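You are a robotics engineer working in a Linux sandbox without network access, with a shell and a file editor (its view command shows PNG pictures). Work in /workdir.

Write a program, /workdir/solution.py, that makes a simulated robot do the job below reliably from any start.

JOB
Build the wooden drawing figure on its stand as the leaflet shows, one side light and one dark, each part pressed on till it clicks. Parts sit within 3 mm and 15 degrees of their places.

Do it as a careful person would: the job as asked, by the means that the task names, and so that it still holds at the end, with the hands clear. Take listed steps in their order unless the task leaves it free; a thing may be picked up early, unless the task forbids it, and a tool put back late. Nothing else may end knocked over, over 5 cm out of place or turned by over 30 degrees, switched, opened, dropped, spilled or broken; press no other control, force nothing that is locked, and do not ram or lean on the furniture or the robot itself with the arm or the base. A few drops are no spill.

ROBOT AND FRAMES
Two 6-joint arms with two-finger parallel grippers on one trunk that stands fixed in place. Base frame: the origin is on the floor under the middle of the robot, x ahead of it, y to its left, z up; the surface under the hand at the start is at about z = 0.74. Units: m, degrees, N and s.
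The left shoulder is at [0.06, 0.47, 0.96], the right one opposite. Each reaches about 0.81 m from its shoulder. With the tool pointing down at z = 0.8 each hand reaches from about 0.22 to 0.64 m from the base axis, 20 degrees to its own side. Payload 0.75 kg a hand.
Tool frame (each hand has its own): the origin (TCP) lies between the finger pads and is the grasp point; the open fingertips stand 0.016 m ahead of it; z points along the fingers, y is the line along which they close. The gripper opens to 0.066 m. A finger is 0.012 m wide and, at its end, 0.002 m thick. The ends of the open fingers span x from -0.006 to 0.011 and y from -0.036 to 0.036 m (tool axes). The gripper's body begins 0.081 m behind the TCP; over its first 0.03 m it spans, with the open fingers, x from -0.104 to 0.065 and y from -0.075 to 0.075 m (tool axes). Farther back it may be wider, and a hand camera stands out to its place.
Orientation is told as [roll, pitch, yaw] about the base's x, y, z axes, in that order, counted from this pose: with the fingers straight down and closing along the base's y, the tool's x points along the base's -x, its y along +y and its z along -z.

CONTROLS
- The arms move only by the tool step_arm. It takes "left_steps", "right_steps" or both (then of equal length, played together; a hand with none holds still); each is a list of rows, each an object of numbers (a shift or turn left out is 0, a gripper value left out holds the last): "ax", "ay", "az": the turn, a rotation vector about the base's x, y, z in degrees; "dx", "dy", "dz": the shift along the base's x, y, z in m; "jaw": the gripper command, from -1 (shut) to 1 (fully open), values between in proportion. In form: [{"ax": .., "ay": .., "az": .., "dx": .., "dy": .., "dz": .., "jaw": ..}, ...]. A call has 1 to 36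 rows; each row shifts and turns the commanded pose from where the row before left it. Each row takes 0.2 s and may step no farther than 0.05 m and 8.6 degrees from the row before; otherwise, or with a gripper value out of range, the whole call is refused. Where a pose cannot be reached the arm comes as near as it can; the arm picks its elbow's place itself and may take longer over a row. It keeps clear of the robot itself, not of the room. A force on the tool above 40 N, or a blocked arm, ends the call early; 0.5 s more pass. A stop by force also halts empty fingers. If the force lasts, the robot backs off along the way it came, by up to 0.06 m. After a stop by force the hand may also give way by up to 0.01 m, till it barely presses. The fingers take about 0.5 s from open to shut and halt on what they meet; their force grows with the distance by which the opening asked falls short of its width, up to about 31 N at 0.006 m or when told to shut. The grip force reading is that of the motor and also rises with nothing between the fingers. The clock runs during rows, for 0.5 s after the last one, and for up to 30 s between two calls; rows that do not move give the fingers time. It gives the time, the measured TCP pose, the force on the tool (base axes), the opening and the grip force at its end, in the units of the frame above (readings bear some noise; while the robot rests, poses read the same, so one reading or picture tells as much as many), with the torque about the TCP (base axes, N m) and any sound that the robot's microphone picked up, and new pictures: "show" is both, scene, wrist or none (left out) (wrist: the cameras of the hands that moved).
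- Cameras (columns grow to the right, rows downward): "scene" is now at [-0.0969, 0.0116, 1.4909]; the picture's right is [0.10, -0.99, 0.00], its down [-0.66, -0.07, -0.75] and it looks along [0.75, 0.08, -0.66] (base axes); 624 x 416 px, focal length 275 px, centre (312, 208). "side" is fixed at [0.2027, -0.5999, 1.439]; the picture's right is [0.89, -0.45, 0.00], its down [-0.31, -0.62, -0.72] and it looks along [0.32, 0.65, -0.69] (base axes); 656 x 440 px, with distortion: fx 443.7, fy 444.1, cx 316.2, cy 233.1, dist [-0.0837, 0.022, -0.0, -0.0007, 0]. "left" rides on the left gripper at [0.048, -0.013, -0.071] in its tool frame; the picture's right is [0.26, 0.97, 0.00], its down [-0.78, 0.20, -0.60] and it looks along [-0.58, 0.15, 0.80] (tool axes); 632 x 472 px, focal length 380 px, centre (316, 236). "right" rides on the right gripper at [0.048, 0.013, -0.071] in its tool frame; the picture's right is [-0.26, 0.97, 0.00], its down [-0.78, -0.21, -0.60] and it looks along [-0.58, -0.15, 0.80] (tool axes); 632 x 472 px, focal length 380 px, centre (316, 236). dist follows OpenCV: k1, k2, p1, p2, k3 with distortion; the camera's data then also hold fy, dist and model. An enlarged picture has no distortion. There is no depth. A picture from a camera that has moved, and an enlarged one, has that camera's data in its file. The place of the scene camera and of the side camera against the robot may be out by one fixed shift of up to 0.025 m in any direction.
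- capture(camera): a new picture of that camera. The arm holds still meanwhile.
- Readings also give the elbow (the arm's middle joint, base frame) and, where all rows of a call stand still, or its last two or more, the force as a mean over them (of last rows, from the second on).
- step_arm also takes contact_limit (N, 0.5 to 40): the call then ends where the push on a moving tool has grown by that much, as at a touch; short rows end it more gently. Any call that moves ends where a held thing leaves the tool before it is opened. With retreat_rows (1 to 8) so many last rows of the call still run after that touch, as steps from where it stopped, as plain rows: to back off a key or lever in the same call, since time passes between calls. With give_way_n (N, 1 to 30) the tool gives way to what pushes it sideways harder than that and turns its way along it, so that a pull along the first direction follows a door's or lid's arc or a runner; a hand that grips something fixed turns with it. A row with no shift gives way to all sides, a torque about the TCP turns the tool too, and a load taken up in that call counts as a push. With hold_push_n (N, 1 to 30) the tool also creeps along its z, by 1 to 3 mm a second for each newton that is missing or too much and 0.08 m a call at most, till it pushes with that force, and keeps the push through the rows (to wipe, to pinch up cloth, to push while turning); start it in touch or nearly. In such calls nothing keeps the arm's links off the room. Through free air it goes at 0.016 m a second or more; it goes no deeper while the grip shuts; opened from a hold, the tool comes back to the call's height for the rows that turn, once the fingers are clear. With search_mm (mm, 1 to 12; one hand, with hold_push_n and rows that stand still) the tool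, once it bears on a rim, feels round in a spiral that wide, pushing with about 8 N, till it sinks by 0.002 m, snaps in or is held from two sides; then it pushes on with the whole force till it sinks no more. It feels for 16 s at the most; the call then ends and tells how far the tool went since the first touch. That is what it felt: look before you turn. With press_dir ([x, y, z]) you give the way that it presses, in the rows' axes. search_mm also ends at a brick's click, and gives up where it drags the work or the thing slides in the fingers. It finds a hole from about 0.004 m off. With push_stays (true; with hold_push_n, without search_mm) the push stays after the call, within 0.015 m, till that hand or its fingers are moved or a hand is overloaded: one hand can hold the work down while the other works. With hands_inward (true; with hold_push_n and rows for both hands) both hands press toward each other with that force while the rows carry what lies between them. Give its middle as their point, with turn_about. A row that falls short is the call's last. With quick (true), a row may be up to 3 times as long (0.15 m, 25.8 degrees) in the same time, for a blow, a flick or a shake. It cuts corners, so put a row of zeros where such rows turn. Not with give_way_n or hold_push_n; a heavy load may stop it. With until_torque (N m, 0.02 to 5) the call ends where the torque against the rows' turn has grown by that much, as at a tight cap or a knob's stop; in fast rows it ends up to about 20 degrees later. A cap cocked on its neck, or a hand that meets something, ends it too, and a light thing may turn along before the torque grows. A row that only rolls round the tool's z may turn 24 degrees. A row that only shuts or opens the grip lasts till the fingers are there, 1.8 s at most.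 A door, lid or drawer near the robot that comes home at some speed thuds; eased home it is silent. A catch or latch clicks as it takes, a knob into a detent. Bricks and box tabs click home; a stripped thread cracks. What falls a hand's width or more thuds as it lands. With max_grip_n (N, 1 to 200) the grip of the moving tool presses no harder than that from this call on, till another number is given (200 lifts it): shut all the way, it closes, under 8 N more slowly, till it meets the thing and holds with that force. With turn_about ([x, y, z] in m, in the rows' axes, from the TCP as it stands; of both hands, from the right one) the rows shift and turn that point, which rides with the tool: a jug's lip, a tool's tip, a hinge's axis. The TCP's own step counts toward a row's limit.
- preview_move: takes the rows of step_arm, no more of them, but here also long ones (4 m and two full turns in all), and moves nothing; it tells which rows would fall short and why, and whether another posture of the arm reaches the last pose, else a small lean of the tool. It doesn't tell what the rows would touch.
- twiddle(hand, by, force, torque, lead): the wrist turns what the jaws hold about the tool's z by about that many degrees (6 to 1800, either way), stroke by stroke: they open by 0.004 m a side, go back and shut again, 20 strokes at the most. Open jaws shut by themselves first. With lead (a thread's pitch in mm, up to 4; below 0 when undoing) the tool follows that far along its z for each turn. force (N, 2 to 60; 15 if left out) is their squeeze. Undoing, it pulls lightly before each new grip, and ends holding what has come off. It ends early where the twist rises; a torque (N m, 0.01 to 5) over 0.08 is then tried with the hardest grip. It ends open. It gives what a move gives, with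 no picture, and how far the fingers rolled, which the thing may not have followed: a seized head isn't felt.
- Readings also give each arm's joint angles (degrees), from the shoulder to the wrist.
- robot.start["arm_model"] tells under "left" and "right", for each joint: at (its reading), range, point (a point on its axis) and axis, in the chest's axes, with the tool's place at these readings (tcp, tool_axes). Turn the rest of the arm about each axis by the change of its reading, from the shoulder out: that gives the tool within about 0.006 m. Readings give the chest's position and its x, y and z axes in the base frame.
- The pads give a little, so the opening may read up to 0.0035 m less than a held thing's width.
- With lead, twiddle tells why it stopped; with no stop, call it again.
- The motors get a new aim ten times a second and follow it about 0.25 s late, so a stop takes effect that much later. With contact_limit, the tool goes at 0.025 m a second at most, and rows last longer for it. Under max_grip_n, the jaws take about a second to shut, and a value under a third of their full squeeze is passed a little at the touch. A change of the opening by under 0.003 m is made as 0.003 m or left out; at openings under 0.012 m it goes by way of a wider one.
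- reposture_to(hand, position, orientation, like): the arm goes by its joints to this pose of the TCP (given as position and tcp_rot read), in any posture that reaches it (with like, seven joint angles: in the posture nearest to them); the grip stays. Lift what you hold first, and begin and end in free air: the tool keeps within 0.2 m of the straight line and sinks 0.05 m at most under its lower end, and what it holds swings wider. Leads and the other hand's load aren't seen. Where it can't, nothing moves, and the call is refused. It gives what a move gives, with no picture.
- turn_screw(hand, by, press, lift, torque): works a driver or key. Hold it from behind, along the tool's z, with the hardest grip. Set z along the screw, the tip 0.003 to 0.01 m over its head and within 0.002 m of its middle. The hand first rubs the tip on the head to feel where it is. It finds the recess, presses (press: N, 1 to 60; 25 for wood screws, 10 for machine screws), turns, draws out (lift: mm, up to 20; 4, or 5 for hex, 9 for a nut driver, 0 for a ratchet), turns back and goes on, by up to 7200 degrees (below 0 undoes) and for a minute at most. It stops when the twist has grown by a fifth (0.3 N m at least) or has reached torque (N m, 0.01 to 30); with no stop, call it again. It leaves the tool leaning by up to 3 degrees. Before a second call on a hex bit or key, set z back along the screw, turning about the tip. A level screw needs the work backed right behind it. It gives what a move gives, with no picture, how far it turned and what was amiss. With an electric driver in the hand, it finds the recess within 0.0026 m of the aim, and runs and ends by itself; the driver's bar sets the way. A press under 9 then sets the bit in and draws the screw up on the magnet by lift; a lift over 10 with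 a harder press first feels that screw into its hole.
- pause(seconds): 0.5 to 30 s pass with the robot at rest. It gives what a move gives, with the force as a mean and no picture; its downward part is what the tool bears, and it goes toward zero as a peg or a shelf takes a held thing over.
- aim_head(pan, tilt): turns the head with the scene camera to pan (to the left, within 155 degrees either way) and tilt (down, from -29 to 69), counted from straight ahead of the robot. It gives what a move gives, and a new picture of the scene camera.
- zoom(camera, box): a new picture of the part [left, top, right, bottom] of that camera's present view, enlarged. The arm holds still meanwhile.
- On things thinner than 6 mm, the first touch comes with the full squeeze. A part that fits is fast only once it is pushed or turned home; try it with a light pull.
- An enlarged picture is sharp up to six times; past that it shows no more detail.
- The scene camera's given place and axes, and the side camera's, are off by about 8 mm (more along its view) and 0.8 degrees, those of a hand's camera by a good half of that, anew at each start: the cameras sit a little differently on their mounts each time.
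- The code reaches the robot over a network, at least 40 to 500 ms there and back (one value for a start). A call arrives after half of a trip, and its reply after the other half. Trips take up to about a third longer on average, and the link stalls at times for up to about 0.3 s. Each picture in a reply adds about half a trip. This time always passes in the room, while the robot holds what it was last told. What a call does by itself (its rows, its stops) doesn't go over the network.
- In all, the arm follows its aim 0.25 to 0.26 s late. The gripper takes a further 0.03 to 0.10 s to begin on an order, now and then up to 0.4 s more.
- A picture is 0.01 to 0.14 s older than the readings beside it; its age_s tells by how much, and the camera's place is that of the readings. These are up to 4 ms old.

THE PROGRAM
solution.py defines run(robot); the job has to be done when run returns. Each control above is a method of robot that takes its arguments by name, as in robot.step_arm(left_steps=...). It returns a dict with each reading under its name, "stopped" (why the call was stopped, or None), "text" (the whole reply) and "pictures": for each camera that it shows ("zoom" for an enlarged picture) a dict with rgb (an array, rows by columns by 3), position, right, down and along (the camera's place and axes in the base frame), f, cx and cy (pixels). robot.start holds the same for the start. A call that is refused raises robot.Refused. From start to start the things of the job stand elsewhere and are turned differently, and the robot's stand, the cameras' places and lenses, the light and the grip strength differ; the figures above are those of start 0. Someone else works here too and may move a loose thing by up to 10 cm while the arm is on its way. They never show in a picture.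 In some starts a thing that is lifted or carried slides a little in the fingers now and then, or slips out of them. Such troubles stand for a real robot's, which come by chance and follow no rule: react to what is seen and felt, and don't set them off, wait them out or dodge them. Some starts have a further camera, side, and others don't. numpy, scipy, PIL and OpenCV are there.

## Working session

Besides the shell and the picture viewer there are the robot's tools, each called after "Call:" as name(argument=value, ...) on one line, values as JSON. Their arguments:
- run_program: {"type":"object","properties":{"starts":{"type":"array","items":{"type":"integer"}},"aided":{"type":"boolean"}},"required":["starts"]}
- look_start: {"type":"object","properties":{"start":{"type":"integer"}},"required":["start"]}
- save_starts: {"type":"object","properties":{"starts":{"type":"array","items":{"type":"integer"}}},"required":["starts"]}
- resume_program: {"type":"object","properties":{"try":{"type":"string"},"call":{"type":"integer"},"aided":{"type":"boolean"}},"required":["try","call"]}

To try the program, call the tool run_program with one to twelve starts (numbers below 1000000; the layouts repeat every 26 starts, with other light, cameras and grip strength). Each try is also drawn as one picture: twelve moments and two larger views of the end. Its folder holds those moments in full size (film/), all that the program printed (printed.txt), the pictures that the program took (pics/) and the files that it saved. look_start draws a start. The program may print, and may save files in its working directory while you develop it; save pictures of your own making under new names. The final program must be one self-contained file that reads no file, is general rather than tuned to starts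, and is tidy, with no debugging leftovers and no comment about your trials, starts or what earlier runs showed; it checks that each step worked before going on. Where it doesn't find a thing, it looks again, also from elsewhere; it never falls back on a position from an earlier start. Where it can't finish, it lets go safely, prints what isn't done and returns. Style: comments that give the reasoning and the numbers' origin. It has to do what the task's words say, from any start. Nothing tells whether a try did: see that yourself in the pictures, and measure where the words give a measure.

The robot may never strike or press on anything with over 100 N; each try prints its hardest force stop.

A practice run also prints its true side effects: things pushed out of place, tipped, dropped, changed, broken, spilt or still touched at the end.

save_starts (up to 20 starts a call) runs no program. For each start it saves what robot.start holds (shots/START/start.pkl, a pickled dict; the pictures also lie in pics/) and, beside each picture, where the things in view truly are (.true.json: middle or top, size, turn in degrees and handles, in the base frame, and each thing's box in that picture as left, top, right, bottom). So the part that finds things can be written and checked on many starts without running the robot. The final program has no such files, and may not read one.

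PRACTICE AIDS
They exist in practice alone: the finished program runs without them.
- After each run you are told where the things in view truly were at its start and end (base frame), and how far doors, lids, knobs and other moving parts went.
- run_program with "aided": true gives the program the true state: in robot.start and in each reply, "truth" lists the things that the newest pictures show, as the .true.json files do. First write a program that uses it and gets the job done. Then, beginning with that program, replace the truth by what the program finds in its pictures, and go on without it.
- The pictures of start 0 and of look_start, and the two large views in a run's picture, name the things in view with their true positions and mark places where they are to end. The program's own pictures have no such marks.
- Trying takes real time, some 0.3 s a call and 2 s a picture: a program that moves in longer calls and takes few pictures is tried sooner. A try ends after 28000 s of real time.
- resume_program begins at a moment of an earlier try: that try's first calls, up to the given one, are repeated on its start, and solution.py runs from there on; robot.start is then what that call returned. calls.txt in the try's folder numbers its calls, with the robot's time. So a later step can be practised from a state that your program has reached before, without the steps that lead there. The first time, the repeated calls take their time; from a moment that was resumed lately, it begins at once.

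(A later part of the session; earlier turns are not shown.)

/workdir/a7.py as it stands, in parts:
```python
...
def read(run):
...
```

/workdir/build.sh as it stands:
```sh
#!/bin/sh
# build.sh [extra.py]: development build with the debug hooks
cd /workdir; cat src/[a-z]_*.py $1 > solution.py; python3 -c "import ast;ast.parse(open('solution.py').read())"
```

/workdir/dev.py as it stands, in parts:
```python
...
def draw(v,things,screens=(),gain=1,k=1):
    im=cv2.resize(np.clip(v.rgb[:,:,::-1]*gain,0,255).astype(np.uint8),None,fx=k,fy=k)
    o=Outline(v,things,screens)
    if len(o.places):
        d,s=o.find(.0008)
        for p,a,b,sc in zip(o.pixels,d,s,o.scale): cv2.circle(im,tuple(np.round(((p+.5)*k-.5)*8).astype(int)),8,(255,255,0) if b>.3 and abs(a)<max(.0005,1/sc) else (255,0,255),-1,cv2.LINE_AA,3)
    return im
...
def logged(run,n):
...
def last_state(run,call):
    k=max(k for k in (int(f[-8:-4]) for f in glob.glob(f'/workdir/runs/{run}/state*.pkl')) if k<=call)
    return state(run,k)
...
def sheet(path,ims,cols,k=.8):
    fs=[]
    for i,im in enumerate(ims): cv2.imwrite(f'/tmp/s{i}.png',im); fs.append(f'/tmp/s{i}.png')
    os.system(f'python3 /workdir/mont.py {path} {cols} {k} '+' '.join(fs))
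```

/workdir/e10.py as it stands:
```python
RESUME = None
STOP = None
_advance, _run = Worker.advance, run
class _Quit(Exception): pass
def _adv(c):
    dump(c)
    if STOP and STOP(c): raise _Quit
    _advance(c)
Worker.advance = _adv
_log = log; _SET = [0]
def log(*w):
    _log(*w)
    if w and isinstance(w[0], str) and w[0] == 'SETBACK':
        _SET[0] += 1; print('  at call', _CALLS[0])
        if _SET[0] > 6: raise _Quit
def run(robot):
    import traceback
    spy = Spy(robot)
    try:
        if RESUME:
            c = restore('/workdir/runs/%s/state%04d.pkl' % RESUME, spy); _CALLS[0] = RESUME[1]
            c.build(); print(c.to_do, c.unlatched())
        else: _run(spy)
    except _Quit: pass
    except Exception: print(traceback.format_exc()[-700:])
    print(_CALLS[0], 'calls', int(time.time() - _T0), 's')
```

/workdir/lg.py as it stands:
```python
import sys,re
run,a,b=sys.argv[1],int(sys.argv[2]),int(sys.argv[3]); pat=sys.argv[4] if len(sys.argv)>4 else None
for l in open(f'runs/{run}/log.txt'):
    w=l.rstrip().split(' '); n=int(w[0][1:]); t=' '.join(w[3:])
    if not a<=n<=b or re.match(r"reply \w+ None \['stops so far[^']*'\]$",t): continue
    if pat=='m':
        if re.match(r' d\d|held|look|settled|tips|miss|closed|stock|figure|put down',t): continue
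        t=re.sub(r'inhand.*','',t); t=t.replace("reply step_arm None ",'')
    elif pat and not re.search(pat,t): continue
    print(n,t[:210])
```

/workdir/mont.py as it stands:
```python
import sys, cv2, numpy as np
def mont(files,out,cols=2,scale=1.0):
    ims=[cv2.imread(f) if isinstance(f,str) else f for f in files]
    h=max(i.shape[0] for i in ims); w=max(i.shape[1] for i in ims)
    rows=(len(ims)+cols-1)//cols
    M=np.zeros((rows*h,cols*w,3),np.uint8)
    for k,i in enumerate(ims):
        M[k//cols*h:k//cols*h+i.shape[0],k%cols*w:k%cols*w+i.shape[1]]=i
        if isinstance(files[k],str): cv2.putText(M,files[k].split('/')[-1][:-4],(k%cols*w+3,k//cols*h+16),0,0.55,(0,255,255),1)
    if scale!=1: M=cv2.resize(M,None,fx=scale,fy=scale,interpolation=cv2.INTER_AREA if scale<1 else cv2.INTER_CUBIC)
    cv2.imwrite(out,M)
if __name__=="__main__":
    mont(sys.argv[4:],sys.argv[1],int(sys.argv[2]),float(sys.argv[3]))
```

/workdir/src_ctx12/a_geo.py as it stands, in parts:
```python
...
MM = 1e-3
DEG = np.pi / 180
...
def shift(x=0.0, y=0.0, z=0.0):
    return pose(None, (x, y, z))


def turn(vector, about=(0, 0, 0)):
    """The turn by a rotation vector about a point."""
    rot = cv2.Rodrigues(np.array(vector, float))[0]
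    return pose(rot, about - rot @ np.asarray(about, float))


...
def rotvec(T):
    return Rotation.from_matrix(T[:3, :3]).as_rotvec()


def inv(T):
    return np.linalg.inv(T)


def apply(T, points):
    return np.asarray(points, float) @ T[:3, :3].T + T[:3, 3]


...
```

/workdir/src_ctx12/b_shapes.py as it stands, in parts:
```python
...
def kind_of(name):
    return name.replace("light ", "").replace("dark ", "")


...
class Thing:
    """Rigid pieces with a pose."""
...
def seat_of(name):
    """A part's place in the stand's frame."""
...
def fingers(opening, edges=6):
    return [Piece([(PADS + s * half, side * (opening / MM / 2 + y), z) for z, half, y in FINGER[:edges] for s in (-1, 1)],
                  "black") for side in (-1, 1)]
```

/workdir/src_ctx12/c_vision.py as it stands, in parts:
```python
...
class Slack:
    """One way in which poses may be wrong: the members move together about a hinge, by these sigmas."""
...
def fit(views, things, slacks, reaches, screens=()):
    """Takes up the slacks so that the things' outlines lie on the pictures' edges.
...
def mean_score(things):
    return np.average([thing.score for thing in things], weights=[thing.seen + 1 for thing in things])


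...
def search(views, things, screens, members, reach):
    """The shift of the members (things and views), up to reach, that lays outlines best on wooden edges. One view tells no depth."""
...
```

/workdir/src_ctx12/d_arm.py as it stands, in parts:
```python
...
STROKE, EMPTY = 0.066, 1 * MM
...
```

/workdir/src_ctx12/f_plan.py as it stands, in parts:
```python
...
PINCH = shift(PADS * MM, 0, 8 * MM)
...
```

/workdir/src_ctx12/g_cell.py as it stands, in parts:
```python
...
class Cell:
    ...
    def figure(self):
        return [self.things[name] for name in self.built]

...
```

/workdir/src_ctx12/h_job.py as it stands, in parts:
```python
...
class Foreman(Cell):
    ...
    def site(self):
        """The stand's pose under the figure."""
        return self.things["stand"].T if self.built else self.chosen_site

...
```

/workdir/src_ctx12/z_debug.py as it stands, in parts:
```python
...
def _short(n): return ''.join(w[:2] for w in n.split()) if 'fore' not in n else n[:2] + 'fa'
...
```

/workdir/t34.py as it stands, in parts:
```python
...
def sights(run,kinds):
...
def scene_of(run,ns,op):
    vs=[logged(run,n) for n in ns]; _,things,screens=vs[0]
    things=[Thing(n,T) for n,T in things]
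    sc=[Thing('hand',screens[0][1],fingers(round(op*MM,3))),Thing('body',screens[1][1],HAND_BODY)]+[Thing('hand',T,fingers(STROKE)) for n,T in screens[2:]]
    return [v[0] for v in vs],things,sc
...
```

View /workdir/v/a.png

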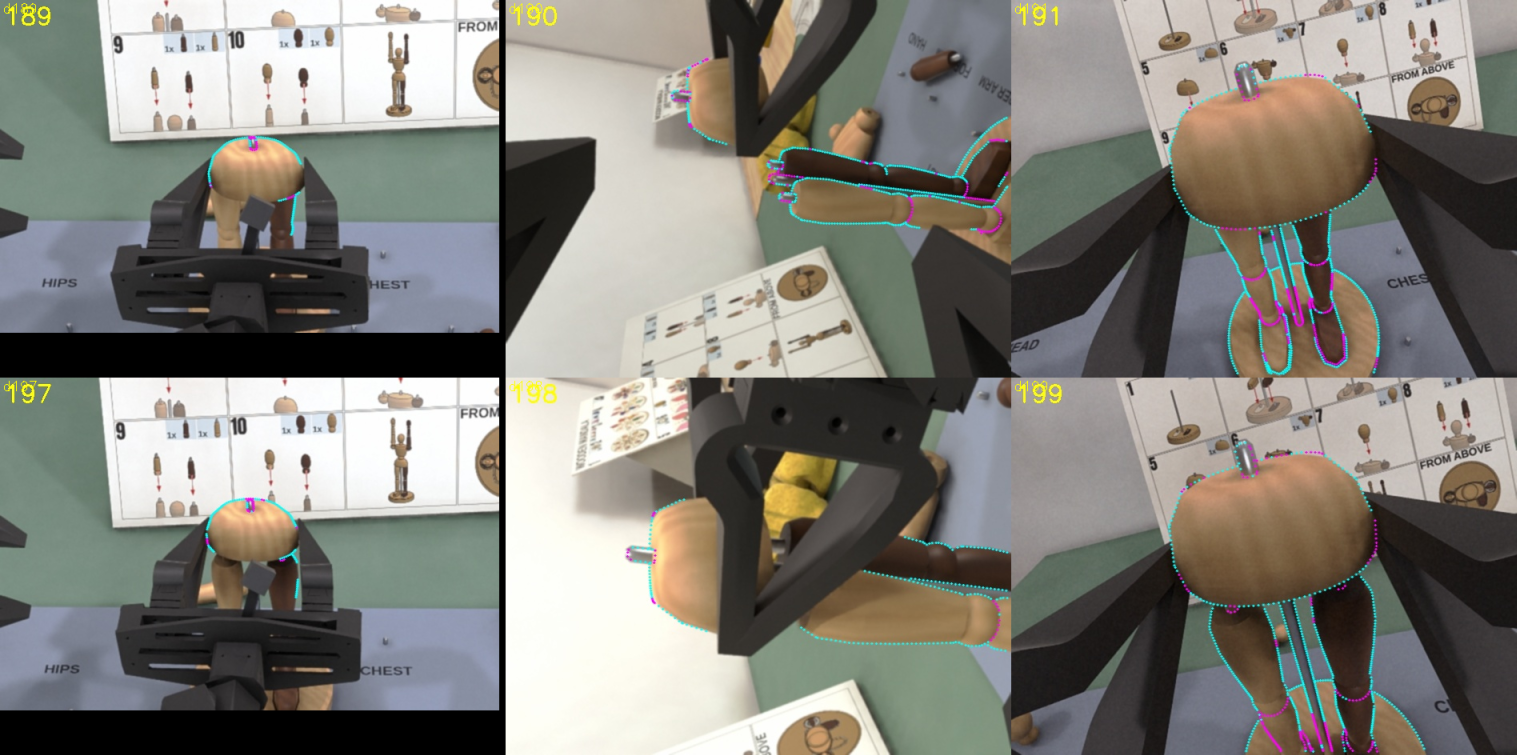

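```bash
cd /workdir && ls runs/040_start19/state04* && cat shots/19/pics/*scene.true.json | head -40 && cat > e13.py <<'E'
_log2 = log
def log(*w):
    _log2(*w)
    if w and isinstance(w[0], str) and w[0] in ('sight', 'BUILT', 'figure', 'push', 'eased', 'dip', 'down'):
        _log2('   TRUTH', *['%s %s %s' % (_short(n), np.round(np.array(t.get('middle'))[:2] * 1000, 1).tolist(), t.get('turn_deg', t.get('turned', t.get('turn')))) for n, t in _TRUTH.items() if n.split()[-1] in ('stand', 'thigh', 'hips', 'chest', 'foot')])
E
```

```text
runs/040_start19/state0406.pkl
runs/040_start19/state0456.pkl
{"time_s": 0.0, "things": [{"name": "weighted figure stand", "centre": [0.486, 0.071, 0.83], "size": [0.11, 0.11, 0.162], "yaw": -159.0, "tilt": 0, "foot_top_z": [0.749, 0.911], "box": [257, 196, 287, 238]}, {"name": "light foot", "centre": [0.29, 0.167, 0.749], "size": [0.018, 0.044, 0.024], "yaw": 48.0, "tilt": 90, "foot_top_z": [0.739, 0.758], "box": [236, 270, 249, 280]}, {"name": "light shin", "centre": [0.344, 0.251, 0.757], "size": [0.018, 0.018, 0.064], "yaw": -19.0, "tilt": 87, "foot_top_z": [0.745, 0.77], "box": [208, 260, 228, 266]}, {"name": "light thigh", "centre": [0.275, 0.347, 0.75], "size": [0.022, 0.022, 0.07], "yaw": 167.0, "tilt": 86, "foot_top_z": [0.734, 0.766], "box": [171, 283, 195, 291]}, {"name": "dark foot", "centre": [0.356, -0.109, 0.758], "size": [0.018, 0.044, 0.024], "yaw": -125.0, "tilt": 87, "foot_top_z": [0.748, 0.768], "box": [320, 246, 332, 256]}, {"name": "dark shin", "centre": [0.465, -0.045, 0.757], "size": [0.018, 0.018, 0.064], "yaw": 123.0, "tilt": 87, "foot_top_z": [0.745, 0.77], "box": [299, 221, 309, 234]}, {"name": "dark thigh", "centre": [0.384, -0.267, 0.75], "size": [0.022, 0.022, 0.07], "yaw": -39.0, "tilt": 86, "foot_top_z": [0.734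, 0.766], "box": [358, 235, 377, 247]}, {"name": "hips", "centre": [0.301, 0.055, 0.756], "size": [0.062, 0.033, 0.041], "yaw": -37.0, "tilt": 118, "foot_top_z": [0.723, 0.79], "box": [266, 258, 283, 277]}, {"name": "chest", "centre": [0.53, -0.21, 0.764], "size": [0.097, 0.033, 0.072], "yaw": 78.0, "tilt": 86, "foot_top_z": [0.739, 0.789], "box": [332, 202, 356, 218]}, {"name": "head", "centre": [0.527, 0.29, 0.772], "size": [0.03, 0.03, 0.046], "yaw": -90.0, "tilt": 0, "foot_top_z": [0.749, 0.795], "box": [209, 214, 217, 225]}, {"name": "light upper arm", "centre": [0.584, 0.077, 0.748], "size": [0.019, 0.019, 0.056], "yaw": -179.0, "tilt": 93, "foot_top_z": [0.735, 0.761], "box": [265, 204, 279, 211]}, {"name": "light forearm", "centre": [0.454, 0.366, 0.755], "size": [0.014, 0.014, 0.044], "yaw": 1.0, "tilt": 92, "foot_top_z": [0.746, 0.764], "box": [183, 238, 197, 243]}, {"name": "light hand", "centre": [0.312, 0.344, 0.751], "size": [0.019, 0.014, 0.036], "yaw": -111.0, "tilt": 119, "foot_top_z": [0.733, 0.768], "box": [183, 270, 191, 281]}, {"name": "dark upper arm", "centre": [0.426, -0.121, 0.757], "size": [0.019, 0.019, 0.056], "yaw": -164.0, "tilt": 93, "foot_top_z": [0.744, 0.77], "box": [319, 228, 332, 238]}, {"name": "dark forearm", "centre": [0.382, 0.024, 0.755], "size": [0.014, 0.014, 0.044], "yaw": 74.0, "tilt": 92, "foot_top_z": [0.746, 0.764], "box": [283, 242, 289, 253]}, {"name": "dark hand", "centre": [0.302, -0.173, 0.748], "size": [0.019, 0.014, 0.036], "yaw": -53.0, "tilt": 109, "foot_top_z": [0.735, 0.762], "box": [341, 259, 350, 269]}]}
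```

```bash
cd /workdir && cat > e13.py <<'E'
_log2 = log
def log(*w):
    _log2(*w)
    if w and isinstance(w[0], str) and w[0] in ('sight', 'BUILT', 'figure', 'push', 'eased', 'dip', 'down'):
        _log2('   TRUTH', *['%s %d,%d %d/%d' % (_short(n), t['centre'][0] * 1000 + .5, np.round(t['centre'][1] * 1000), t['yaw'], t['tilt']) for n, t in _TRUTH.items() if n.split()[-1] in ('stand', 'thigh', 'hips', 'chest', 'foot')])
E
sed -e "s/^RESUME = None/RESUME = ('040_start19', 456)/" -e "s/^STOP = None/STOP = lambda c: 'head' in c.built/" e10.py > /tmp/e.py && cat e13.py >> /tmp/e.py && ./build.sh /tmp/e.py
```

```text
(no output)
```

Call:
resume_program(try="040_start19", call=456, aided=true)

```text
start 19: the program ran to its end; ended at 1068 s after 192 calls; force stops 0; side effects: none; picture: runs/041_start19/film.png
truly, at the start (base frame, m): weighted figure stand middle [0.486, 0.071, 0.83], turned -159.0 degrees; light foot middle [0.29, 0.167, 0.749], turned 48.0 degrees; light shin middle [0.344, 0.251, 0.757], turned -19.0 degrees; light thigh middle [0.275, 0.347, 0.75], turned 167.0 degrees; dark foot middle [0.356, -0.109, 0.758], turned -125.0 degrees; dark shin middle [0.465, -0.045, 0.757], turned 123.0 degrees; dark thigh middle [0.384, -0.267, 0.75], turned -39.0 degrees; hips middle [0.301, 0.055, 0.756], turned -37.0 degrees; chest middle [0.53, -0.21, 0.764], turned 78.0 degrees; head middle [0.527, 0.29, 0.772], turned -90.0 degrees; light upper arm middle [0.584, 0.077, 0.748], turned -179.0 degrees; light forearm middle [0.454, 0.366, 0.755], turned 1.0 degrees; light hand middle [0.312, 0.344, 0.751], turned -111.0 degrees; dark upper arm middle [0.426, -0.121, 0.757], turned -164.0 degrees; dark forearm middle [0.382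, 0.024, 0.755], turned 74.0 degrees; dark hand middle [0.302, -0.173, 0.748], turned -53.0 degrees
truly, at the end (base frame, m): weighted figure stand middle [0.467, 0.032, 0.83], turned -90.0 degrees; light foot middle [0.456, 0.051, 0.781], turned -90.0 degrees; light shin middle [0.467, 0.051, 0.817], turned 106.0 degrees; light thigh middle [0.467, 0.051, 0.876], turned 107.0 degrees; dark foot middle [0.456, 0.013, 0.781], turned -89.0 degrees; dark shin middle [0.467, 0.013, 0.817], turned -135.0 degrees; dark thigh middle [0.466, 0.013, 0.876], turned -16.0 degrees; hips middle [0.467, 0.032, 0.924], turned 87.0 degrees; chest middle [0.467, 0.032, 0.972], turned -95.0 degrees; head middle [0.467, 0.032, 1.024], turned -104.0 degrees; light upper arm middle [0.584, 0.077, 0.748], turned -179.0 degrees; light forearm middle [0.454, 0.364, 0.755], turned 1.0 degrees; light hand middle [0.311, 0.343, 0.751], turned -115.0 degrees; dark upper arm middle [0.424, -0.123, 0.757], turned -164.0 degrees; dark forearm middle [0.381, 0.023, 0.755], turned 73.0 degrees; dark hand middle [0.299, -0.173, 0.746], turned -46.0 degrees
648 calls 1306 s
```

```bash
cd /workdir; python3 lg.py 041_start19 456 830 'TRUTH|sight|BUILT|push|eased|heard|figure|dip|down' | cut -c1-190 | sed -e 's/st:0.*None/../' -e 's/ off .*site/ site/' | head -64
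```

```text
470 figure d005 .. 0.70 [469.7 30.4 751.7] [0.1 -0.2 -92.5]
470    TRUTH wefist 467,32 -89/0 lifo 456,50 -89/0 lith 466,51 107/0 dafo 457,12 -88/0 dath 467,13 -16/0 hi 299,56 -39/118 ch 529,-212 78/86
477 sight [4.4 -35.7 22.6] [-3.7 -3.2 -4.1] site [469.6 32.1 751.8] [0.1 -0.2 -90.4]
477    TRUTH wefist 467,32 -89/0 lifo 456,50 -89/0 lith 466,51 107/0 dafo 457,12 -88/0 dath 467,13 -16/0 hi 432,28 87/5 ch 529,-212 78/86
485 sight [1.4 2.6 17.9] [-0.1 0.3 3.0] site [469.0 31.7 751.8] [0.1 -0.2 -92.0]
485    TRUTH wefist 467,32 -89/0 lifo 456,50 -89/0 lith 466,51 107/0 dafo 457,12 -88/0 dath 467,13 -16/0 hi 469,30 90/0 ch 529,-212 78/86
493 sight [-0.2 -0.3 13.4] [0.1 -0.9 0.3] site [469.1 31.1 751.8] [0.1 -0.1 -93.3]
493    TRUTH wefist 467,32 -89/0 lifo 456,50 -89/0 lith 466,51 107/0 dafo 457,12 -88/0 dath 467,13 -16/0 hi 466,32 88/0 ch 529,-212 78/86
494 dip [0.3 -0.7 10.7] [1.4 2.2 2.2]
494    TRUTH wefist 467,32 -89/0 lifo 456,50 -89/0 lith 466,51 107/0 dafo 457,12 -88/0 dath 467,13 -16/0 hi 466,31 87/1 ch 529,-212 78/86
495 down [-1.3 -0.1 7.6] [-3.3 -5.9 6.2]
495    TRUTH wefist 467,32 -89/0 lifo 456,50 -89/0 lith 466,51 107/0 dafo 457,12 -88/0 dath 467,14 -15/1 hi 467,33 87/1 ch 529,-212 78/86
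496 push 3 [-0.7 -0.1 0.6] [-0.9 -2.1 7.2] 60.30
496    TRUTH wefist 467,32 -89/0 lifo 456,50 -89/0 lith 467,51 107/0 dafo 457,12 -88/0 dath 467,13 -16/0 hi 467,32 87/1 ch 529,-212 78/86
499 sight [-0.1 0.0 0.9] [0.4 -2.1 0.1] site [469.1 30.9 751.8] [0.1 -0.1 -93.9]
499    TRUTH wefist 467,32 -89/0 lifo 456,50 -89/0 lith 467,51 107/0 dafo 457,12 -88/0 dath 467,13 -16/0 hi 467,32 87/1 ch 529,-212 78/86
500 reply step_arm None ['heard: snap']
501 eased [-0.2 -0.2 0.0] [-3.0 -7.1 2.9]
501    TRUTH wefist 467,32 -89/0 lifo 456,50 -89/0 lith 467,51 107/0 dafo 457,12 -88/0 dath 467,13 -15/0 hi 467,32 87/1 ch 529,-212 78/86
506 BUILT hips 0 [0.0 -0.0 0.1]
506    TRUTH wefist 467,32 -89/0 lifo 456,50 -89/0 lith 467,51 107/0 dafo 457,12 -88/0 dath 467,13 -15/0 hi 467,32 87/0 ch 529,-212 78/86
525 put down 1 [-1.5 0.0 -0.4] [-6.8 -2.2 3.9]
546 put down 1 [-1.4 -1.2 0.7] [-5.8 -7.3 5.2]
563 figure d042 .. 0.68 [469.5 30.4 751.8] [0.1 -0.1 -92.8]
563    TRUTH wefist 467,32 -89/0 lifo 456,50 -89/0 lith 467,51 107/0 dafo 457,12 -88/0 dath 467,13 -15/0 hi 467,32 87/0 ch 332,-310 0/1
570 sight [26.2 3.1 64.6] [-0.2 3.8 1.8] site [469.6 30.7 751.9] [0.1 -0.2 -93.5]
570    TRUTH wefist 467,32 -89/0 lifo 456,50 -89/0 lith 467,51 107/0 dafo 457,12 -88/0 dath 467,13 -15/0 hi 467,32 87/0 ch 468,3 -91/4
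579 sight [-0.1 -0.2 12.7] [-0.5 -0.6 0.9] site [469.3 30.6 751.9] [0.1 -0.2 -93.7]
579    TRUTH wefist 467,32 -89/0 lifo 456,50 -89/0 lith 467,51 107/0 dafo 457,12 -88/0 dath 467,13 -15/0 hi 467,32 87/0 ch 467,32 -93/1
580 dip [-2.4 2.3 8.5] [6.5 6.1 6.9]
580    TRUTH wefist 467,32 -89/0 lifo 456,50 -89/0 lith 467,51 107/0 dafo 457,12 -88/0 dath 467,13 -15/0 hi 467,32 87/0 ch 469,34 -94/1
581 down [-3.0 1.8 8.4] [4.6 4.3 7.0]
581    TRUTH wefist 466,32 -89/0 lifo 456,50 -89/0 lith 466,50 107/0 dafo 457,12 -88/0 dath 466,12 -15/0 hi 466,31 87/0 ch 469,34 -94/2
582 push 3 [-5.3 2.8 7.7] [-10.1 -9.3 7.2] 29.10
582    TRUTH wefist 467,32 -89/0 lifo 456,50 -89/0 lith 467,51 107/0 dafo 457,12 -88/0 dath 467,13 -16/0 hi 467,32 87/0 ch 470,35 -94/4
585 sight [-1.2 2.1 8.2] [-2.1 -3.8 0.2] site [469.0 30.6 751.9] [0.1 -0.2 -93.8]
585    TRUTH wefist 467,32 -89/0 lifo 456,50 -89/0 lith 467,51 107/0 dafo 457,12 -88/0 dath 467,13 -16/0 hi 467,32 87/0 ch 470,35 -94/4
592 sight [0.9 0.4 14.3] [0.2 -0.5 -0.4] site [468.9 30.5 751.9] [0.1 -0.2 -93.7]
592    TRUTH wefist 467,32 -89/0 lifo 456,50 -89/0 lith 467,51 107/0 dafo 457,12 -88/0 dath 467,13 -16/0 hi 467,32 87/0 ch 467,31 -94/1
594 dip [-1.5 0.7 7.6] [-3.8 -4.4 3.0]
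594    TRUTH wefist 467,32 -89/0 lifo 456,50 -89/0 lith 467,51 107/0 dafo 457,12 -88/0 dath 467,13 -16/0 hi 467,32 87/0 ch 468,33 -94/1
595 down [-1.0 -0.6 2.2] [2.6 3.3 5.9]
595    TRUTH wefist 467,32 -89/0 lifo 456,50 -89/0 lith 467,51 107/0 dafo 457,12 -88/0 dath 467,13 -16/0 hi 467,32 87/0 ch 467,33 -94/2
598 sight [0.4 -0.4 1.7] [-1.0 -2.3 -0.2] site [468.7 30.5 752.0] [0.1 -0.2 -93.8]
598    TRUTH wefist 467,32 -89/0 lifo 456,50 -89/0 lith 467,51 107/0 dafo 457,12 -88/0 dath 467,13 -16/0 hi 467,32 87/0 ch 467,33 -94/2
600 reply step_arm None ['heard: snap']
600 push 3 [0.4 0.0 0.6] [-11.4 -10.4 3.5] 29.10
600    TRUTH wefist 467,32 -89/0 lifo 456,51 -89/0 lith 467,51 107/0 dafo 457,12 -88/0 dath 467,13 -16/0 hi 467,32 87/0 ch 467,33 -94/2
601 eased [-0.8 0.4 0.8] [5.1 4.0 3.7]
601    TRUTH wefist 467,32 -90/1 lifo 456,51 -90/1 lith 467,52 107/1 dafo 457,13 -88/1 dath 467,14 -16/0 hi 468,33 87/1 ch 468,34 -95/1
605 BUILT chest 0 [0.0 0.0 -0.5]
605    TRUTH wefist 467,32 -90/0 lifo 456,51 -90/0 lith 467,51 107/0 dafo 456,13 -88/0 dath 466,13 -16/0 hi 467,32 87/0 ch 467,32 -95/0
620 figure d069 .. 0.69 [469.3 30.6 751.9] [0.1 -0.2 -94.4]
620    TRUTH wefist 467,32 -90/0 lifo 456,51 -90/0 lith 467,51 107/0 dafo 456,13 -88/0 dath 466,13 -16/0 hi 467,32 87/0 ch 467,32 -95/0
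628 sight [-33.5 -8.2 52.0] [-0.7 -0.5 0.4] site [469.2 30.0 751.9] [0.1 -0.2 -94.7]
628    TRUTH wefist 467,32 -90/0 lifo 456,51 -90/0 lith 467,51 107/0 dafo 456,13 -88/0 dath 466,13 -16/0 hi 467,32 87/0 ch 467,32 -95/0
634 sight [-0.7 0.6 13.0] [-0.4 0.1 0.5] site [469.2 30.1 751.9] [0.0 -0.2 -94.6]
634    TRUTH wefist 467,32 -90/0 lifo 456,51 -90/0 lith 467,51 107/0 dafo 456,13 -88/0 dath 466,13 -16/0 hi 467,32 87/0 ch 467,32 -95/0
636 dip [0.5 0.8 1.5] [-11.7 7.3 -1.6]
636    TRUTH wefist 467,32 -90/0 lifo 456,51 -90/0 lith 467,51 107/0 dafo 456,13 -88/0 dath 466,13 -16/0 hi 467,32 87/0 ch 467,32 -95/0
637 down [0.9 1.3 1.5] [10.7 -6.6 -0.2]
637    TRUTH wefist 467,32 -90/0 lifo 456,51 -90/0 lith 467,51 107/0 dafo 456,13 -88/0 dath 466,13 -16/0 hi 467,32 87/0 ch 467,32 -95/0
640 sight [0.4 0.6 1.9] [-1.5 0.4 -0.1] site [469.7 30.2 751.9] [0.0 -0.2 -94.6]
640    TRUTH wefist 467,32 -90/0 lifo 456,51 -90/0 lith 467,51 107/0 dafo 456,13 -88/0 dath 466,13 -16/0 hi 467,32 87/0 ch 467,32 -95/0
```

```bash
cd /workdir && export OMP_NUM_THREADS=1 && cat > t35.py <<'E'
__name__='x'
exec(open('t34.py').read())
run=sys.argv[1]
S=sights(run,['hips'])
name,ns,op,txt=S[int(sys.argv[2])]
print(ns,txt)
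def trial(label,use,n=6,skip=()):
    views,things,sc=scene_of(run,ns,op); part=things[-1]; fig=things[:-1]; scene,watch,own=views; hand,body,wh=sc
    out=[]
    for i in range(n):
        point=part.T[:3,3]
        sl=[Slack([own,hand,body,part],shift(*point),5,2.5),Slack([part],hand.T@PINCH,(1.5,.7,1.5),(2,4,2)),Slack(fig,fig[0].T,(2,2,.3),(.1,.1,1.5)),Slack([scene],shift(*point),2,.3),Slack([watch,wh],shift(*point),4,1.5)]
        sl+=[Slack([b],b.T,.3,.1) for b in fig if 'thigh' in b.name]
        th=[t for t in things if not any(s in t.name for s in skip)]
        fit([views[k] for k in use],th,sl,(2.5,1.5,1,.7),sc+[t for t in things if t not in th])
        out.append('%.1f/%.1f/%.1f'%(rotvec(fig[0].T)[2]/DEG,np.arctan2(*part.T[1::-1,0])/DEG%180-180,np.arctan2(*watch.T[1::-1,2])/DEG))
    print(label,*out,' '.join('%s:%.2f'%(t.name[:1]+t.name.split()[-1][:2],t.score) for t in things))
trial('all',[0,1,2]); trial('no scene',[1,2]); trial('no watch',[0,2]); trial('no own',[0,1]); trial('nohips',[0,1,2],skip=['hips']); trial('nostand',[0,1,2],skip=['stand','foot']);trial('own',[2])
E
python3 t35.py 041_start19 1; python3 t35.py 040_start14 1
```

```text
[13, 14, 15] sight [1.4 2.6 17.9] [-0.1 0.3 3.0] 
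all -92.8/-89.2/-51.1 -93.4/-89.3/-51.7 -93.9/-89.3/-52.1 -94.1/-89.4/-52.3 -94.3/-89.5/-52.4 -94.4/-89.5/-52.5 sst:0.82 lfo:0.04 dfo:0.44 lsh:0.51 dsh:0.78 lth:0.82 dth:0.81 hhi:0.72
no scene -92.2/-88.0/-50.5 -92.2/-87.5/-50.4 -92.2/-87.4/-50.4 -92.2/-87.4/-50.4 -92.2/-87.4/-50.4 -92.2/-87.4/-50.4 sst:0.82 lfo:0.04 dfo:0.44 lsh:0.51 dsh:0.78 lth:0.82 dth:0.81 hhi:0.71
no watch -92.7/-89.8/-50.4 -93.0/-89.7/-50.4 -93.2/-89.5/-50.4 -93.3/-89.4/-50.4 -93.3/-89.5/-50.4 -93.3/-89.5/-50.4 sst:0.80 lfo:0.07 dfo:0.50 lsh:0.50 dsh:0.77 lth:0.77 dth:0.79 hhi:0.74
no own -92.9/-88.0/-51.1 -93.3/-88.3/-51.5 -93.6/-88.6/-51.8 -93.8/-88.8/-52.0 -94.0/-89.0/-52.2 -94.2/-89.1/-52.3 sst:0.88 lfo:0.00 dfo:0.00 lsh:0.66 dsh:0.82 lth:0.83 dth:0.84 hhi:0.74
nohips -92.1/-89.1/-50.4 -92.2/-89.1/-50.4 -92.2/-89.1/-50.4 -92.2/-89.1/-50.4 -92.2/-89.1/-50.4 -92.2/-89.1/-50.4 sst:0.81 lfo:0.05 dfo:0.50 lsh:0.56 dsh:0.81 lth:0.81 dth:0.82 hhi:0.00
nostand -92.7/-89.1/-51.2 -93.3/-89.2/-51.8 -93.6/-89.4/-52.1 -93.7/-89.5/-52.2 -93.8/-89.5/-52.3 -93.9/-89.5/-52.3 sst:0.00 lfo:0.00 dfo:0.00 lsh:0.55 dsh:0.81 lth:0.81 dth:0.80 hhi:0.72
own -92.1/-89.0/-50.4 -92.1/-89.0/-50.4 -92.0/-88.2/-50.4 -92.0/-88.1/-50.4 -92.0/-88.1/-50.4 -92.0/-88.1/-50.4 sst:0.80 lfo:0.07 dfo:0.50 lsh:0.50 dsh:0.77 lth:0.77 dth:0.79 hhi:0.75
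[200, 201, 202] sight [-1.4 0.4 17.2] [-0.4 -1.4 1.2] 
all -92.2/-91.2/-50.4 -92.3/-91.3/-50.5 -92.4/-91.3/-50.5 -92.4/-91.3/-50.5 -92.5/-91.4/-50.5 -92.5/-91.4/-50.6 sst:0.74 lfo:0.13 dfo:0.55 lsh:0.40 dsh:0.67 lth:0.82 dth:0.83 hhi:0.74
no scene -91.9/-90.7/-50.0 -91.9/-90.7/-50.0 -91.9/-90.7/-50.0 -91.9/-90.7/-50.0 -91.9/-90.7/-50.0 -91.9/-90.7/-50.0 sst:0.74 lfo:0.13 dfo:0.55 lsh:0.39 dsh:0.67 lth:0.82 dth:0.83 hhi:0.72
no watch -92.0/-91.4/-50.1 -92.1/-91.4/-50.1 -92.1/-91.4/-50.1 -92.2/-91.5/-50.1 -92.2/-91.4/-50.1 -92.2/-91.4/-50.1 sst:0.72 lfo:0.13 dfo:0.56 lsh:0.37 dsh:0.64 lth:0.76 dth:0.79 hhi:0.75
no own -92.4/-90.9/-50.5 -92.8/-91.2/-50.8 -93.1/-91.7/-51.1 -93.4/-91.9/-51.4 -93.5/-92.1/-51.5 -93.6/-92.2/-51.6 sst:0.88 lfo:0.00 dfo:0.00 lsh:0.38 dsh:0.81 lth:0.88 dth:0.94 hhi:0.73
nohips -91.8/-90.7/-50.0 -91.8/-90.7/-50.0 -91.8/-90.8/-50.0 -91.9/-90.8/-49.9 -91.9/-90.8/-49.9 -91.9/-90.8/-49.9 sst:0.74 lfo:0.13 dfo:0.54 lsh:0.40 dsh:0.67 lth:0.83 dth:0.84 hhi:0.00
nostand -91.8/-91.2/-50.3 -91.7/-91.3/-50.4 -91.6/-91.4/-50.5 -91.5/-91.4/-50.5 -91.4/-91.4/-50.6 -91.3/-91.4/-50.6 sst:0.00 lfo:0.00 dfo:0.00 lsh:0.34 dsh:0.78 lth:0.82 dth:0.83 hhi:0.74
own -91.8/-91.3/-50.1 -91.8/-91.4/-50.1 -91.8/-91.3/-50.1 -91.8/-91.3/-50.1 -91.8/-91.3/-50.1 -91.8/-91.3/-50.1 sst:0.72 lfo:0.13 dfo:0.56 lsh:0.37 dsh:0.64 lth:0.76 dth:0.79 hhi:0.72
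```

```bash
cd /workdir && export OMP_NUM_THREADS=1 && cat > t36.py <<'E'
__name__='x'
exec(open('t34.py').read())
run=sys.argv[1]
name,ns,op,txt=sights(run,['hips'])[int(sys.argv[2])]
ims=[]
for fy,hy in eval(sys.argv[3]):
    views,things,sc=scene_of(run,ns,op); part=things[-1]; fig=things[:-1]; scene,watch,own=views; hand,body,wh=sc
    d=turn((0,0,fy*DEG-rotvec(fig[0].T)[2]),fig[0].T[:3,3])
    for t in fig+[watch,wh]: t.T=d@t.T
    d=turn((0,0,(hy-(np.arctan2(*part.T[1::-1,0])/DEG%180-180))*DEG),part.T[:3,3]); part.T=d@part.T
    for i in range(3):
        point=part.T[:3,3]
        sl=[Slack([own,hand,body,part],shift(*point),5,(2.5,2.5,.01)),Slack([own,hand,body],shift(*point),2,3),Slack(fig,fig[0].T,(2,2,.3),(.1,.1,.01)),Slack([scene],shift(*point),2,.3),Slack([watch,wh],shift(*point),4,1.5)]
        fit(views,things,sl,(2.5,1.5,1,.7),sc)
    res=[]
    for v in views:
        fit([v],things,[Slack([v],v.T,.001,.001)],(.7,),sc); res.append('h%.2f f%.2f'%(part.score,mean_score(fig)))
    print(fy,hy,*res,'own az %.1f watch az %.1f'%tuple(np.arctan2(*v.T[1::-1,2])/DEG for v in (own,watch)), (inv(hand.T)@part.T)[:3,3]/MM, rotvec(inv(part.T)@hand.T)/DEG)
    ims+=[draw(v,things,sc) for v in views]
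sheet('v/a.png',ims[:6],3,.8)
E
python3 t36.py 041_start19 1 '[(-90,-91),(-93,-89),(-90,-95),(-90,-87),(-90,-83)]'
```

```text
-90 -91 h0.68 f0.61 h0.42 f0.79 h0.64 f0.74 own az 10.8 watch az -48.3 [-6.31 -0.43  4.7 ] [ 69.84 -70.48  71.4 ]
-93 -89 h0.73 f0.69 h0.61 f0.80 h0.73 f0.73 own az 8.0 watch az -51.4 [-6.33 -0.64  4.43] [ 66.96 -69.32  66.  ]
-90 -95 h0.50 f0.64 h0.35 f0.79 h0.51 f0.74 own az 10.9 watch az -48.4 [-5.65 -0.49  2.44] [ 70.39 -65.91  75.76]
-90 -87 h0.67 f0.70 h0.55 f0.80 h0.73 f0.74 own az 10.9 watch az -48.4 [-6.3  -0.64  4.43] [ 67.53 -69.45  66.97]
-90 -83 h0.56 f0.69 h0.60 f0.79 h0.67 f0.73 own az 11.0 watch az -48.5 [-6.42 -0.81  4.34] [ 65.23 -68.61  62.67]
```

View /workdir/v/a.png

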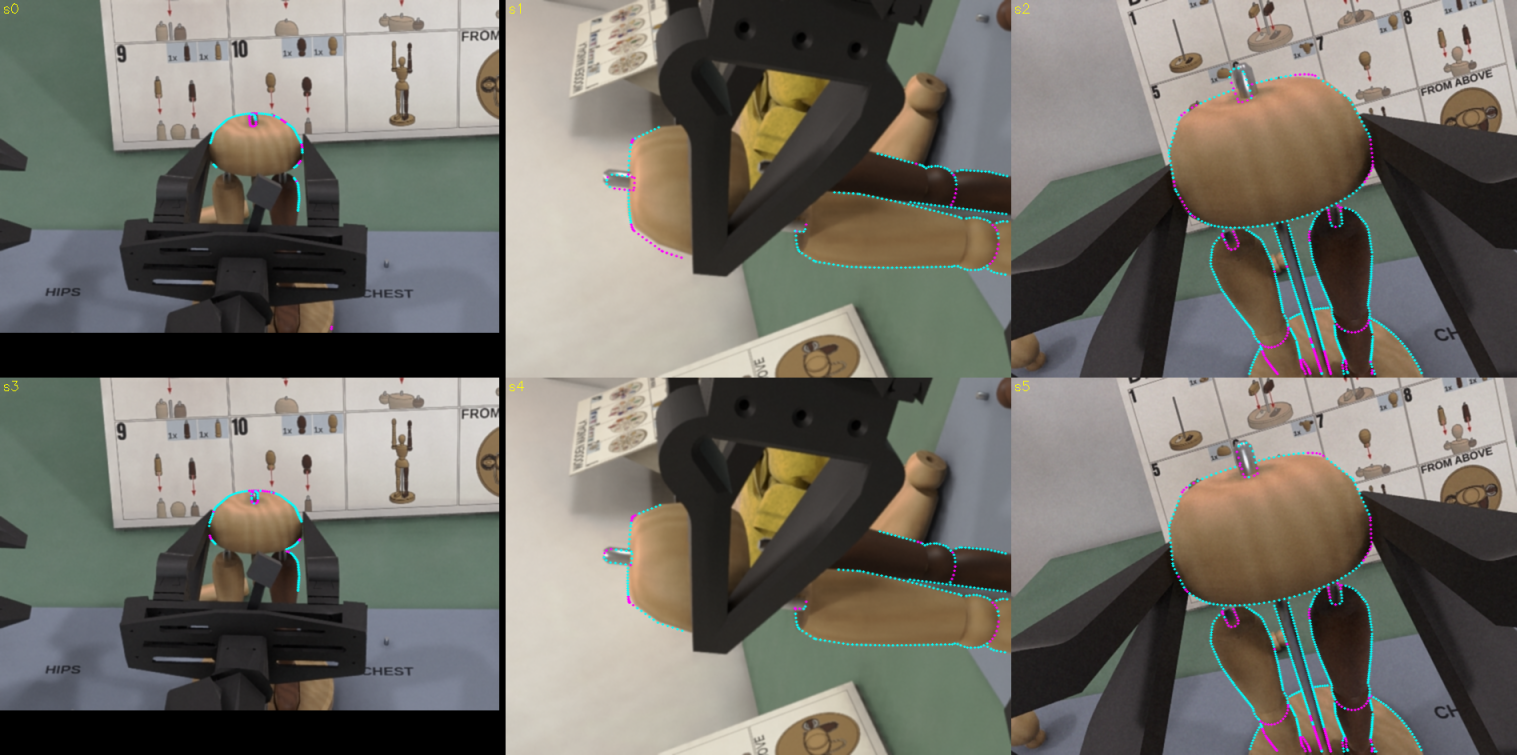

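```bash
cd /workdir && export OMP_NUM_THREADS=1 && cat > t37.py <<'E'
exec(open('dev.py').read())
import re
for run in sys.argv[1:]:
    print(run); on=False
    for l in open(f'runs/{run}/log.txt'):
        if 'STEP hips' in l and 'True False' in l: print(l.split()[5])
        if 'BUILT hips' in l: on=True
        m=re.search(r' look (left|right) d(\d+) .*lish.* hi:',l)
        if on and m:
            v,things,screens=logged(run,int(m.group(2)))
            if any(len(t)>2 for t in things): continue
            things=[Thing(n,T) for n,T in things if n!='board']
            sc=[Thing('hand',screens[0][1],fingers(STROKE if len(screens)==1 else .015))]
            low=[t for t in things if kind_of(t.name) in('stand','foot','shin','thigh')]
            hips=[t for t in things if t.name=='hips'][0]
            leg=[t for t in low if t.name=='light thigh'][0]
            ch=[t for t in things if t.name=='chest' and t.T[2,3]>.9]
            rest=[t for t in things if t not in low]
            for i in range(2): fit([v],low,[Slack([v],shift(*hips.centre),4,3)],(2,1.5,1,.7),sc+rest)
            out=[]
            for p in [hips]+ch:
                for i in range(2): c=fit([v],[p],[Slack([p],p.T,(.5,.5,.3),(.1,.1,8))],(2,1.5,1,.7),sc+[t for t in things if t is not p])
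                out.append('%s %.1f +-%.1f (%.2f)'%(p.name,(rotvec(inv(leg.T)@p.T)[2]/DEG+90)%180-90,c[5,5]**.5/DEG,p.score))
            e=apply(inv(leg.T),v.T[:3,3])
            print(' ',m.group(1),m.group(2),'az %.0f'%(np.arctan2(e[0],-e[1])/DEG),'legs %.2f'%mean_score(low),*out)
E
python3 t37.py 040_start19 040_start11 040_start15 040_start14
```

```text
040_start19
right
  left 224 az -60 legs 0.66 hips -1.3 +-0.4 (0.71)
  right 247 az 57 legs 0.80 hips 1.8 +-0.4 (0.64) chest -0.2 +-0.2 (0.53)
  left 289 az -33 legs 0.78 hips -0.8 +-0.5 (0.79) chest 1.8 +-0.4 (0.51)
  right 397 az 45 legs 0.38 hips -1.3 +-1.3 (0.64) chest -2.3 +-0.5 (0.61)
040_start11
left
  left 250 az -65 legs 0.75 hips -3.5 +-0.4 (0.73)
  right 269 az 50 legs 0.77 hips -3.1 +-0.4 (0.77) chest -0.5 +-0.2 (0.79)
040_start15
left
  left 286 az -46 legs 0.63 hips -6.1 +-0.4 (0.75)
  left 355 az -38 legs 0.65 hips -4.7 +-0.9 (0.67) chest 0.5 +-0.3 (0.61)
  right 448 az 56 legs 0.78 hips -4.4 +-0.4 (0.76) chest 0.3 +-0.2 (0.72)
040_start14
right
  left 231 az -61 legs 0.70 hips -1.1 +-0.4 (0.74)
  right 258 az 54 legs 0.68 hips -0.1 +-0.5 (0.55) chest 1.1 +-0.3 (0.46)
  right 386 az 67 legs 0.63 hips -3.0 +-2.2 (0.37) chest 0.6 +-0.5 (0.67)
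  right 405 az 21 legs 0.37 hips -3.3 +-1.2 (0.63) chest -2.4 +-0.5 (0.62)
```

```bash
cd /workdir && export OMP_NUM_THREADS=1 && cat > t38.py <<'E'
exec(open('dev.py').read())
for run in sys.argv[1:]:
    c=last_state(run,2000); print(run, '%.1f'%(rotvec(c.site)[2]/DEG))
    for t in c.figure[1:]:
        e=inv(c.site@seat_of(t.name))@t.T; print('  %-16s'%t.name,e[:3,3]/MM,rotvec(e)/DEG)
E
python3 t38.py 040_start19 040_start14 040_start15
```

```text
040_start19 -91.8
  light foot       [-0.05 -0.21 -0.15] [0.01 0.01 0.77]
  dark foot        [-0.7  -0.22 -0.2 ] [-0.08 -0.04  1.56]
  light shin       [ 0.31 -0.7   0.04] [ 0.12  0.01 -0.  ]
  dark shin        [-0.22  1.32 -0.06] [-0.09  0.    0.  ]
  light thigh      [-0.02 -1.04 -0.3 ] [-0.02  0.    0.  ]
  dark thigh       [-0.12  1.45 -0.52] [-0.01 -0.   -0.  ]
  hips             [-0.09  0.33 -0.49] [-0.06 -0.    0.41]
  chest            [-0.13  0.26 -0.89] [ 0.22 -0.29 -1.2 ]
  head             [-0.03  0.34 -0.41] [-0.  0.  0.]
  light upper arm  [-0.06  1.42 -2.13] [-0.09  0.11  0.  ]
  dark upper arm   [-0.53 -0.72 -1.16] [0.   0.01 0.  ]
  light forearm    [ 0.    1.69 -2.01] [-0.03  0.    0.  ]
  dark forearm     [-0.53 -0.72 -1.16] [-0.  0.  0.]
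  light hand       [ 0.    1.71 -2.01] [-0.    0.   -1.36]
040_start14 -91.4
  light foot       [-0.06 -0.44  0.15] [-0.01  0.01  0.72]
  dark foot        [-0.51 -0.49 -0.24] [-0.02 -0.04 -2.43]
  light shin       [ 0.04 -0.7   0.11] [ 0.14 -0.08  0.  ]
  dark shin        [-0.45  0.9  -0.25] [-0.1  -0.06 -0.  ]
  light thigh      [-0.03 -0.78 -0.14] [0.   0.05 0.  ]
  dark thigh       [-0.15  1.26 -0.68] [ 0.    0.02 -0.  ]
  hips             [-0.12  0.27 -0.29] [-0.04  0.06 -0.17]
  chest            [-0.23  0.23 -0.6 ] [ 0.22 -0.14 -1.33]
  head             [ 0.    0.28 -0.29] [ 0. -0.  0.]
  light upper arm  [ 0.09  0.64 -1.12] [-0.01  0.01 -0.  ]
  dark upper arm   [-0.51 -0.53 -1.27] [-0.07  0.   -0.01]
  light forearm    [ 0.1   0.59 -1.19] [-0.01  0.   -0.  ]
  dark forearm     [-0.51 -0.47 -1.27] [ 0. -0.  0.]
  light hand       [ 0.11  0.6  -1.19] [ 0.    0.   -2.61]
040_start15 -87.2
  light foot       [ 0.33  0.02 -0.02] [-0.02  0.01 -0.44]
  dark foot        [ 0.16 -0.3  -0.43] [ 0.    0.03 -2.73]
  light shin       [ 0.42  0.17 -0.12] [-0.06  0.05  0.  ]
  dark shin        [-0.15  0.37  0.05] [-0.05 -0.08  0.  ]
  light thigh      [ 0.06  0.63 -0.02] [ 0.01 -0.08 -0.  ]
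  dark thigh       [ 0.09 -0.61 -0.16] [ 0.13  0.01 -0.  ]
  hips             [ 0.11 -0.15  0.36] [-0.03  0.02 -5.84]
  chest            [ 0.01  0.01 -0.09] [ 0.24 -0.11 -1.93]
  head             [0.24 0.12 0.3 ] [-0. -0. -0.]
  light upper arm  [ 0.25  1.11 -0.57] [-0.25  0.27  0.  ]
  dark upper arm   [-0.22 -1.41 -0.68] [-0.02  0.01  0.  ]
  light forearm    [ 0.45  1.2  -0.59] [-0.01  0.   -0.  ]
  dark forearm     [-0.22 -1.4  -0.68] [-0. -0. -0.]
  light hand       [ 0.45  1.21 -0.59] [-0.   -0.    0.14]
```

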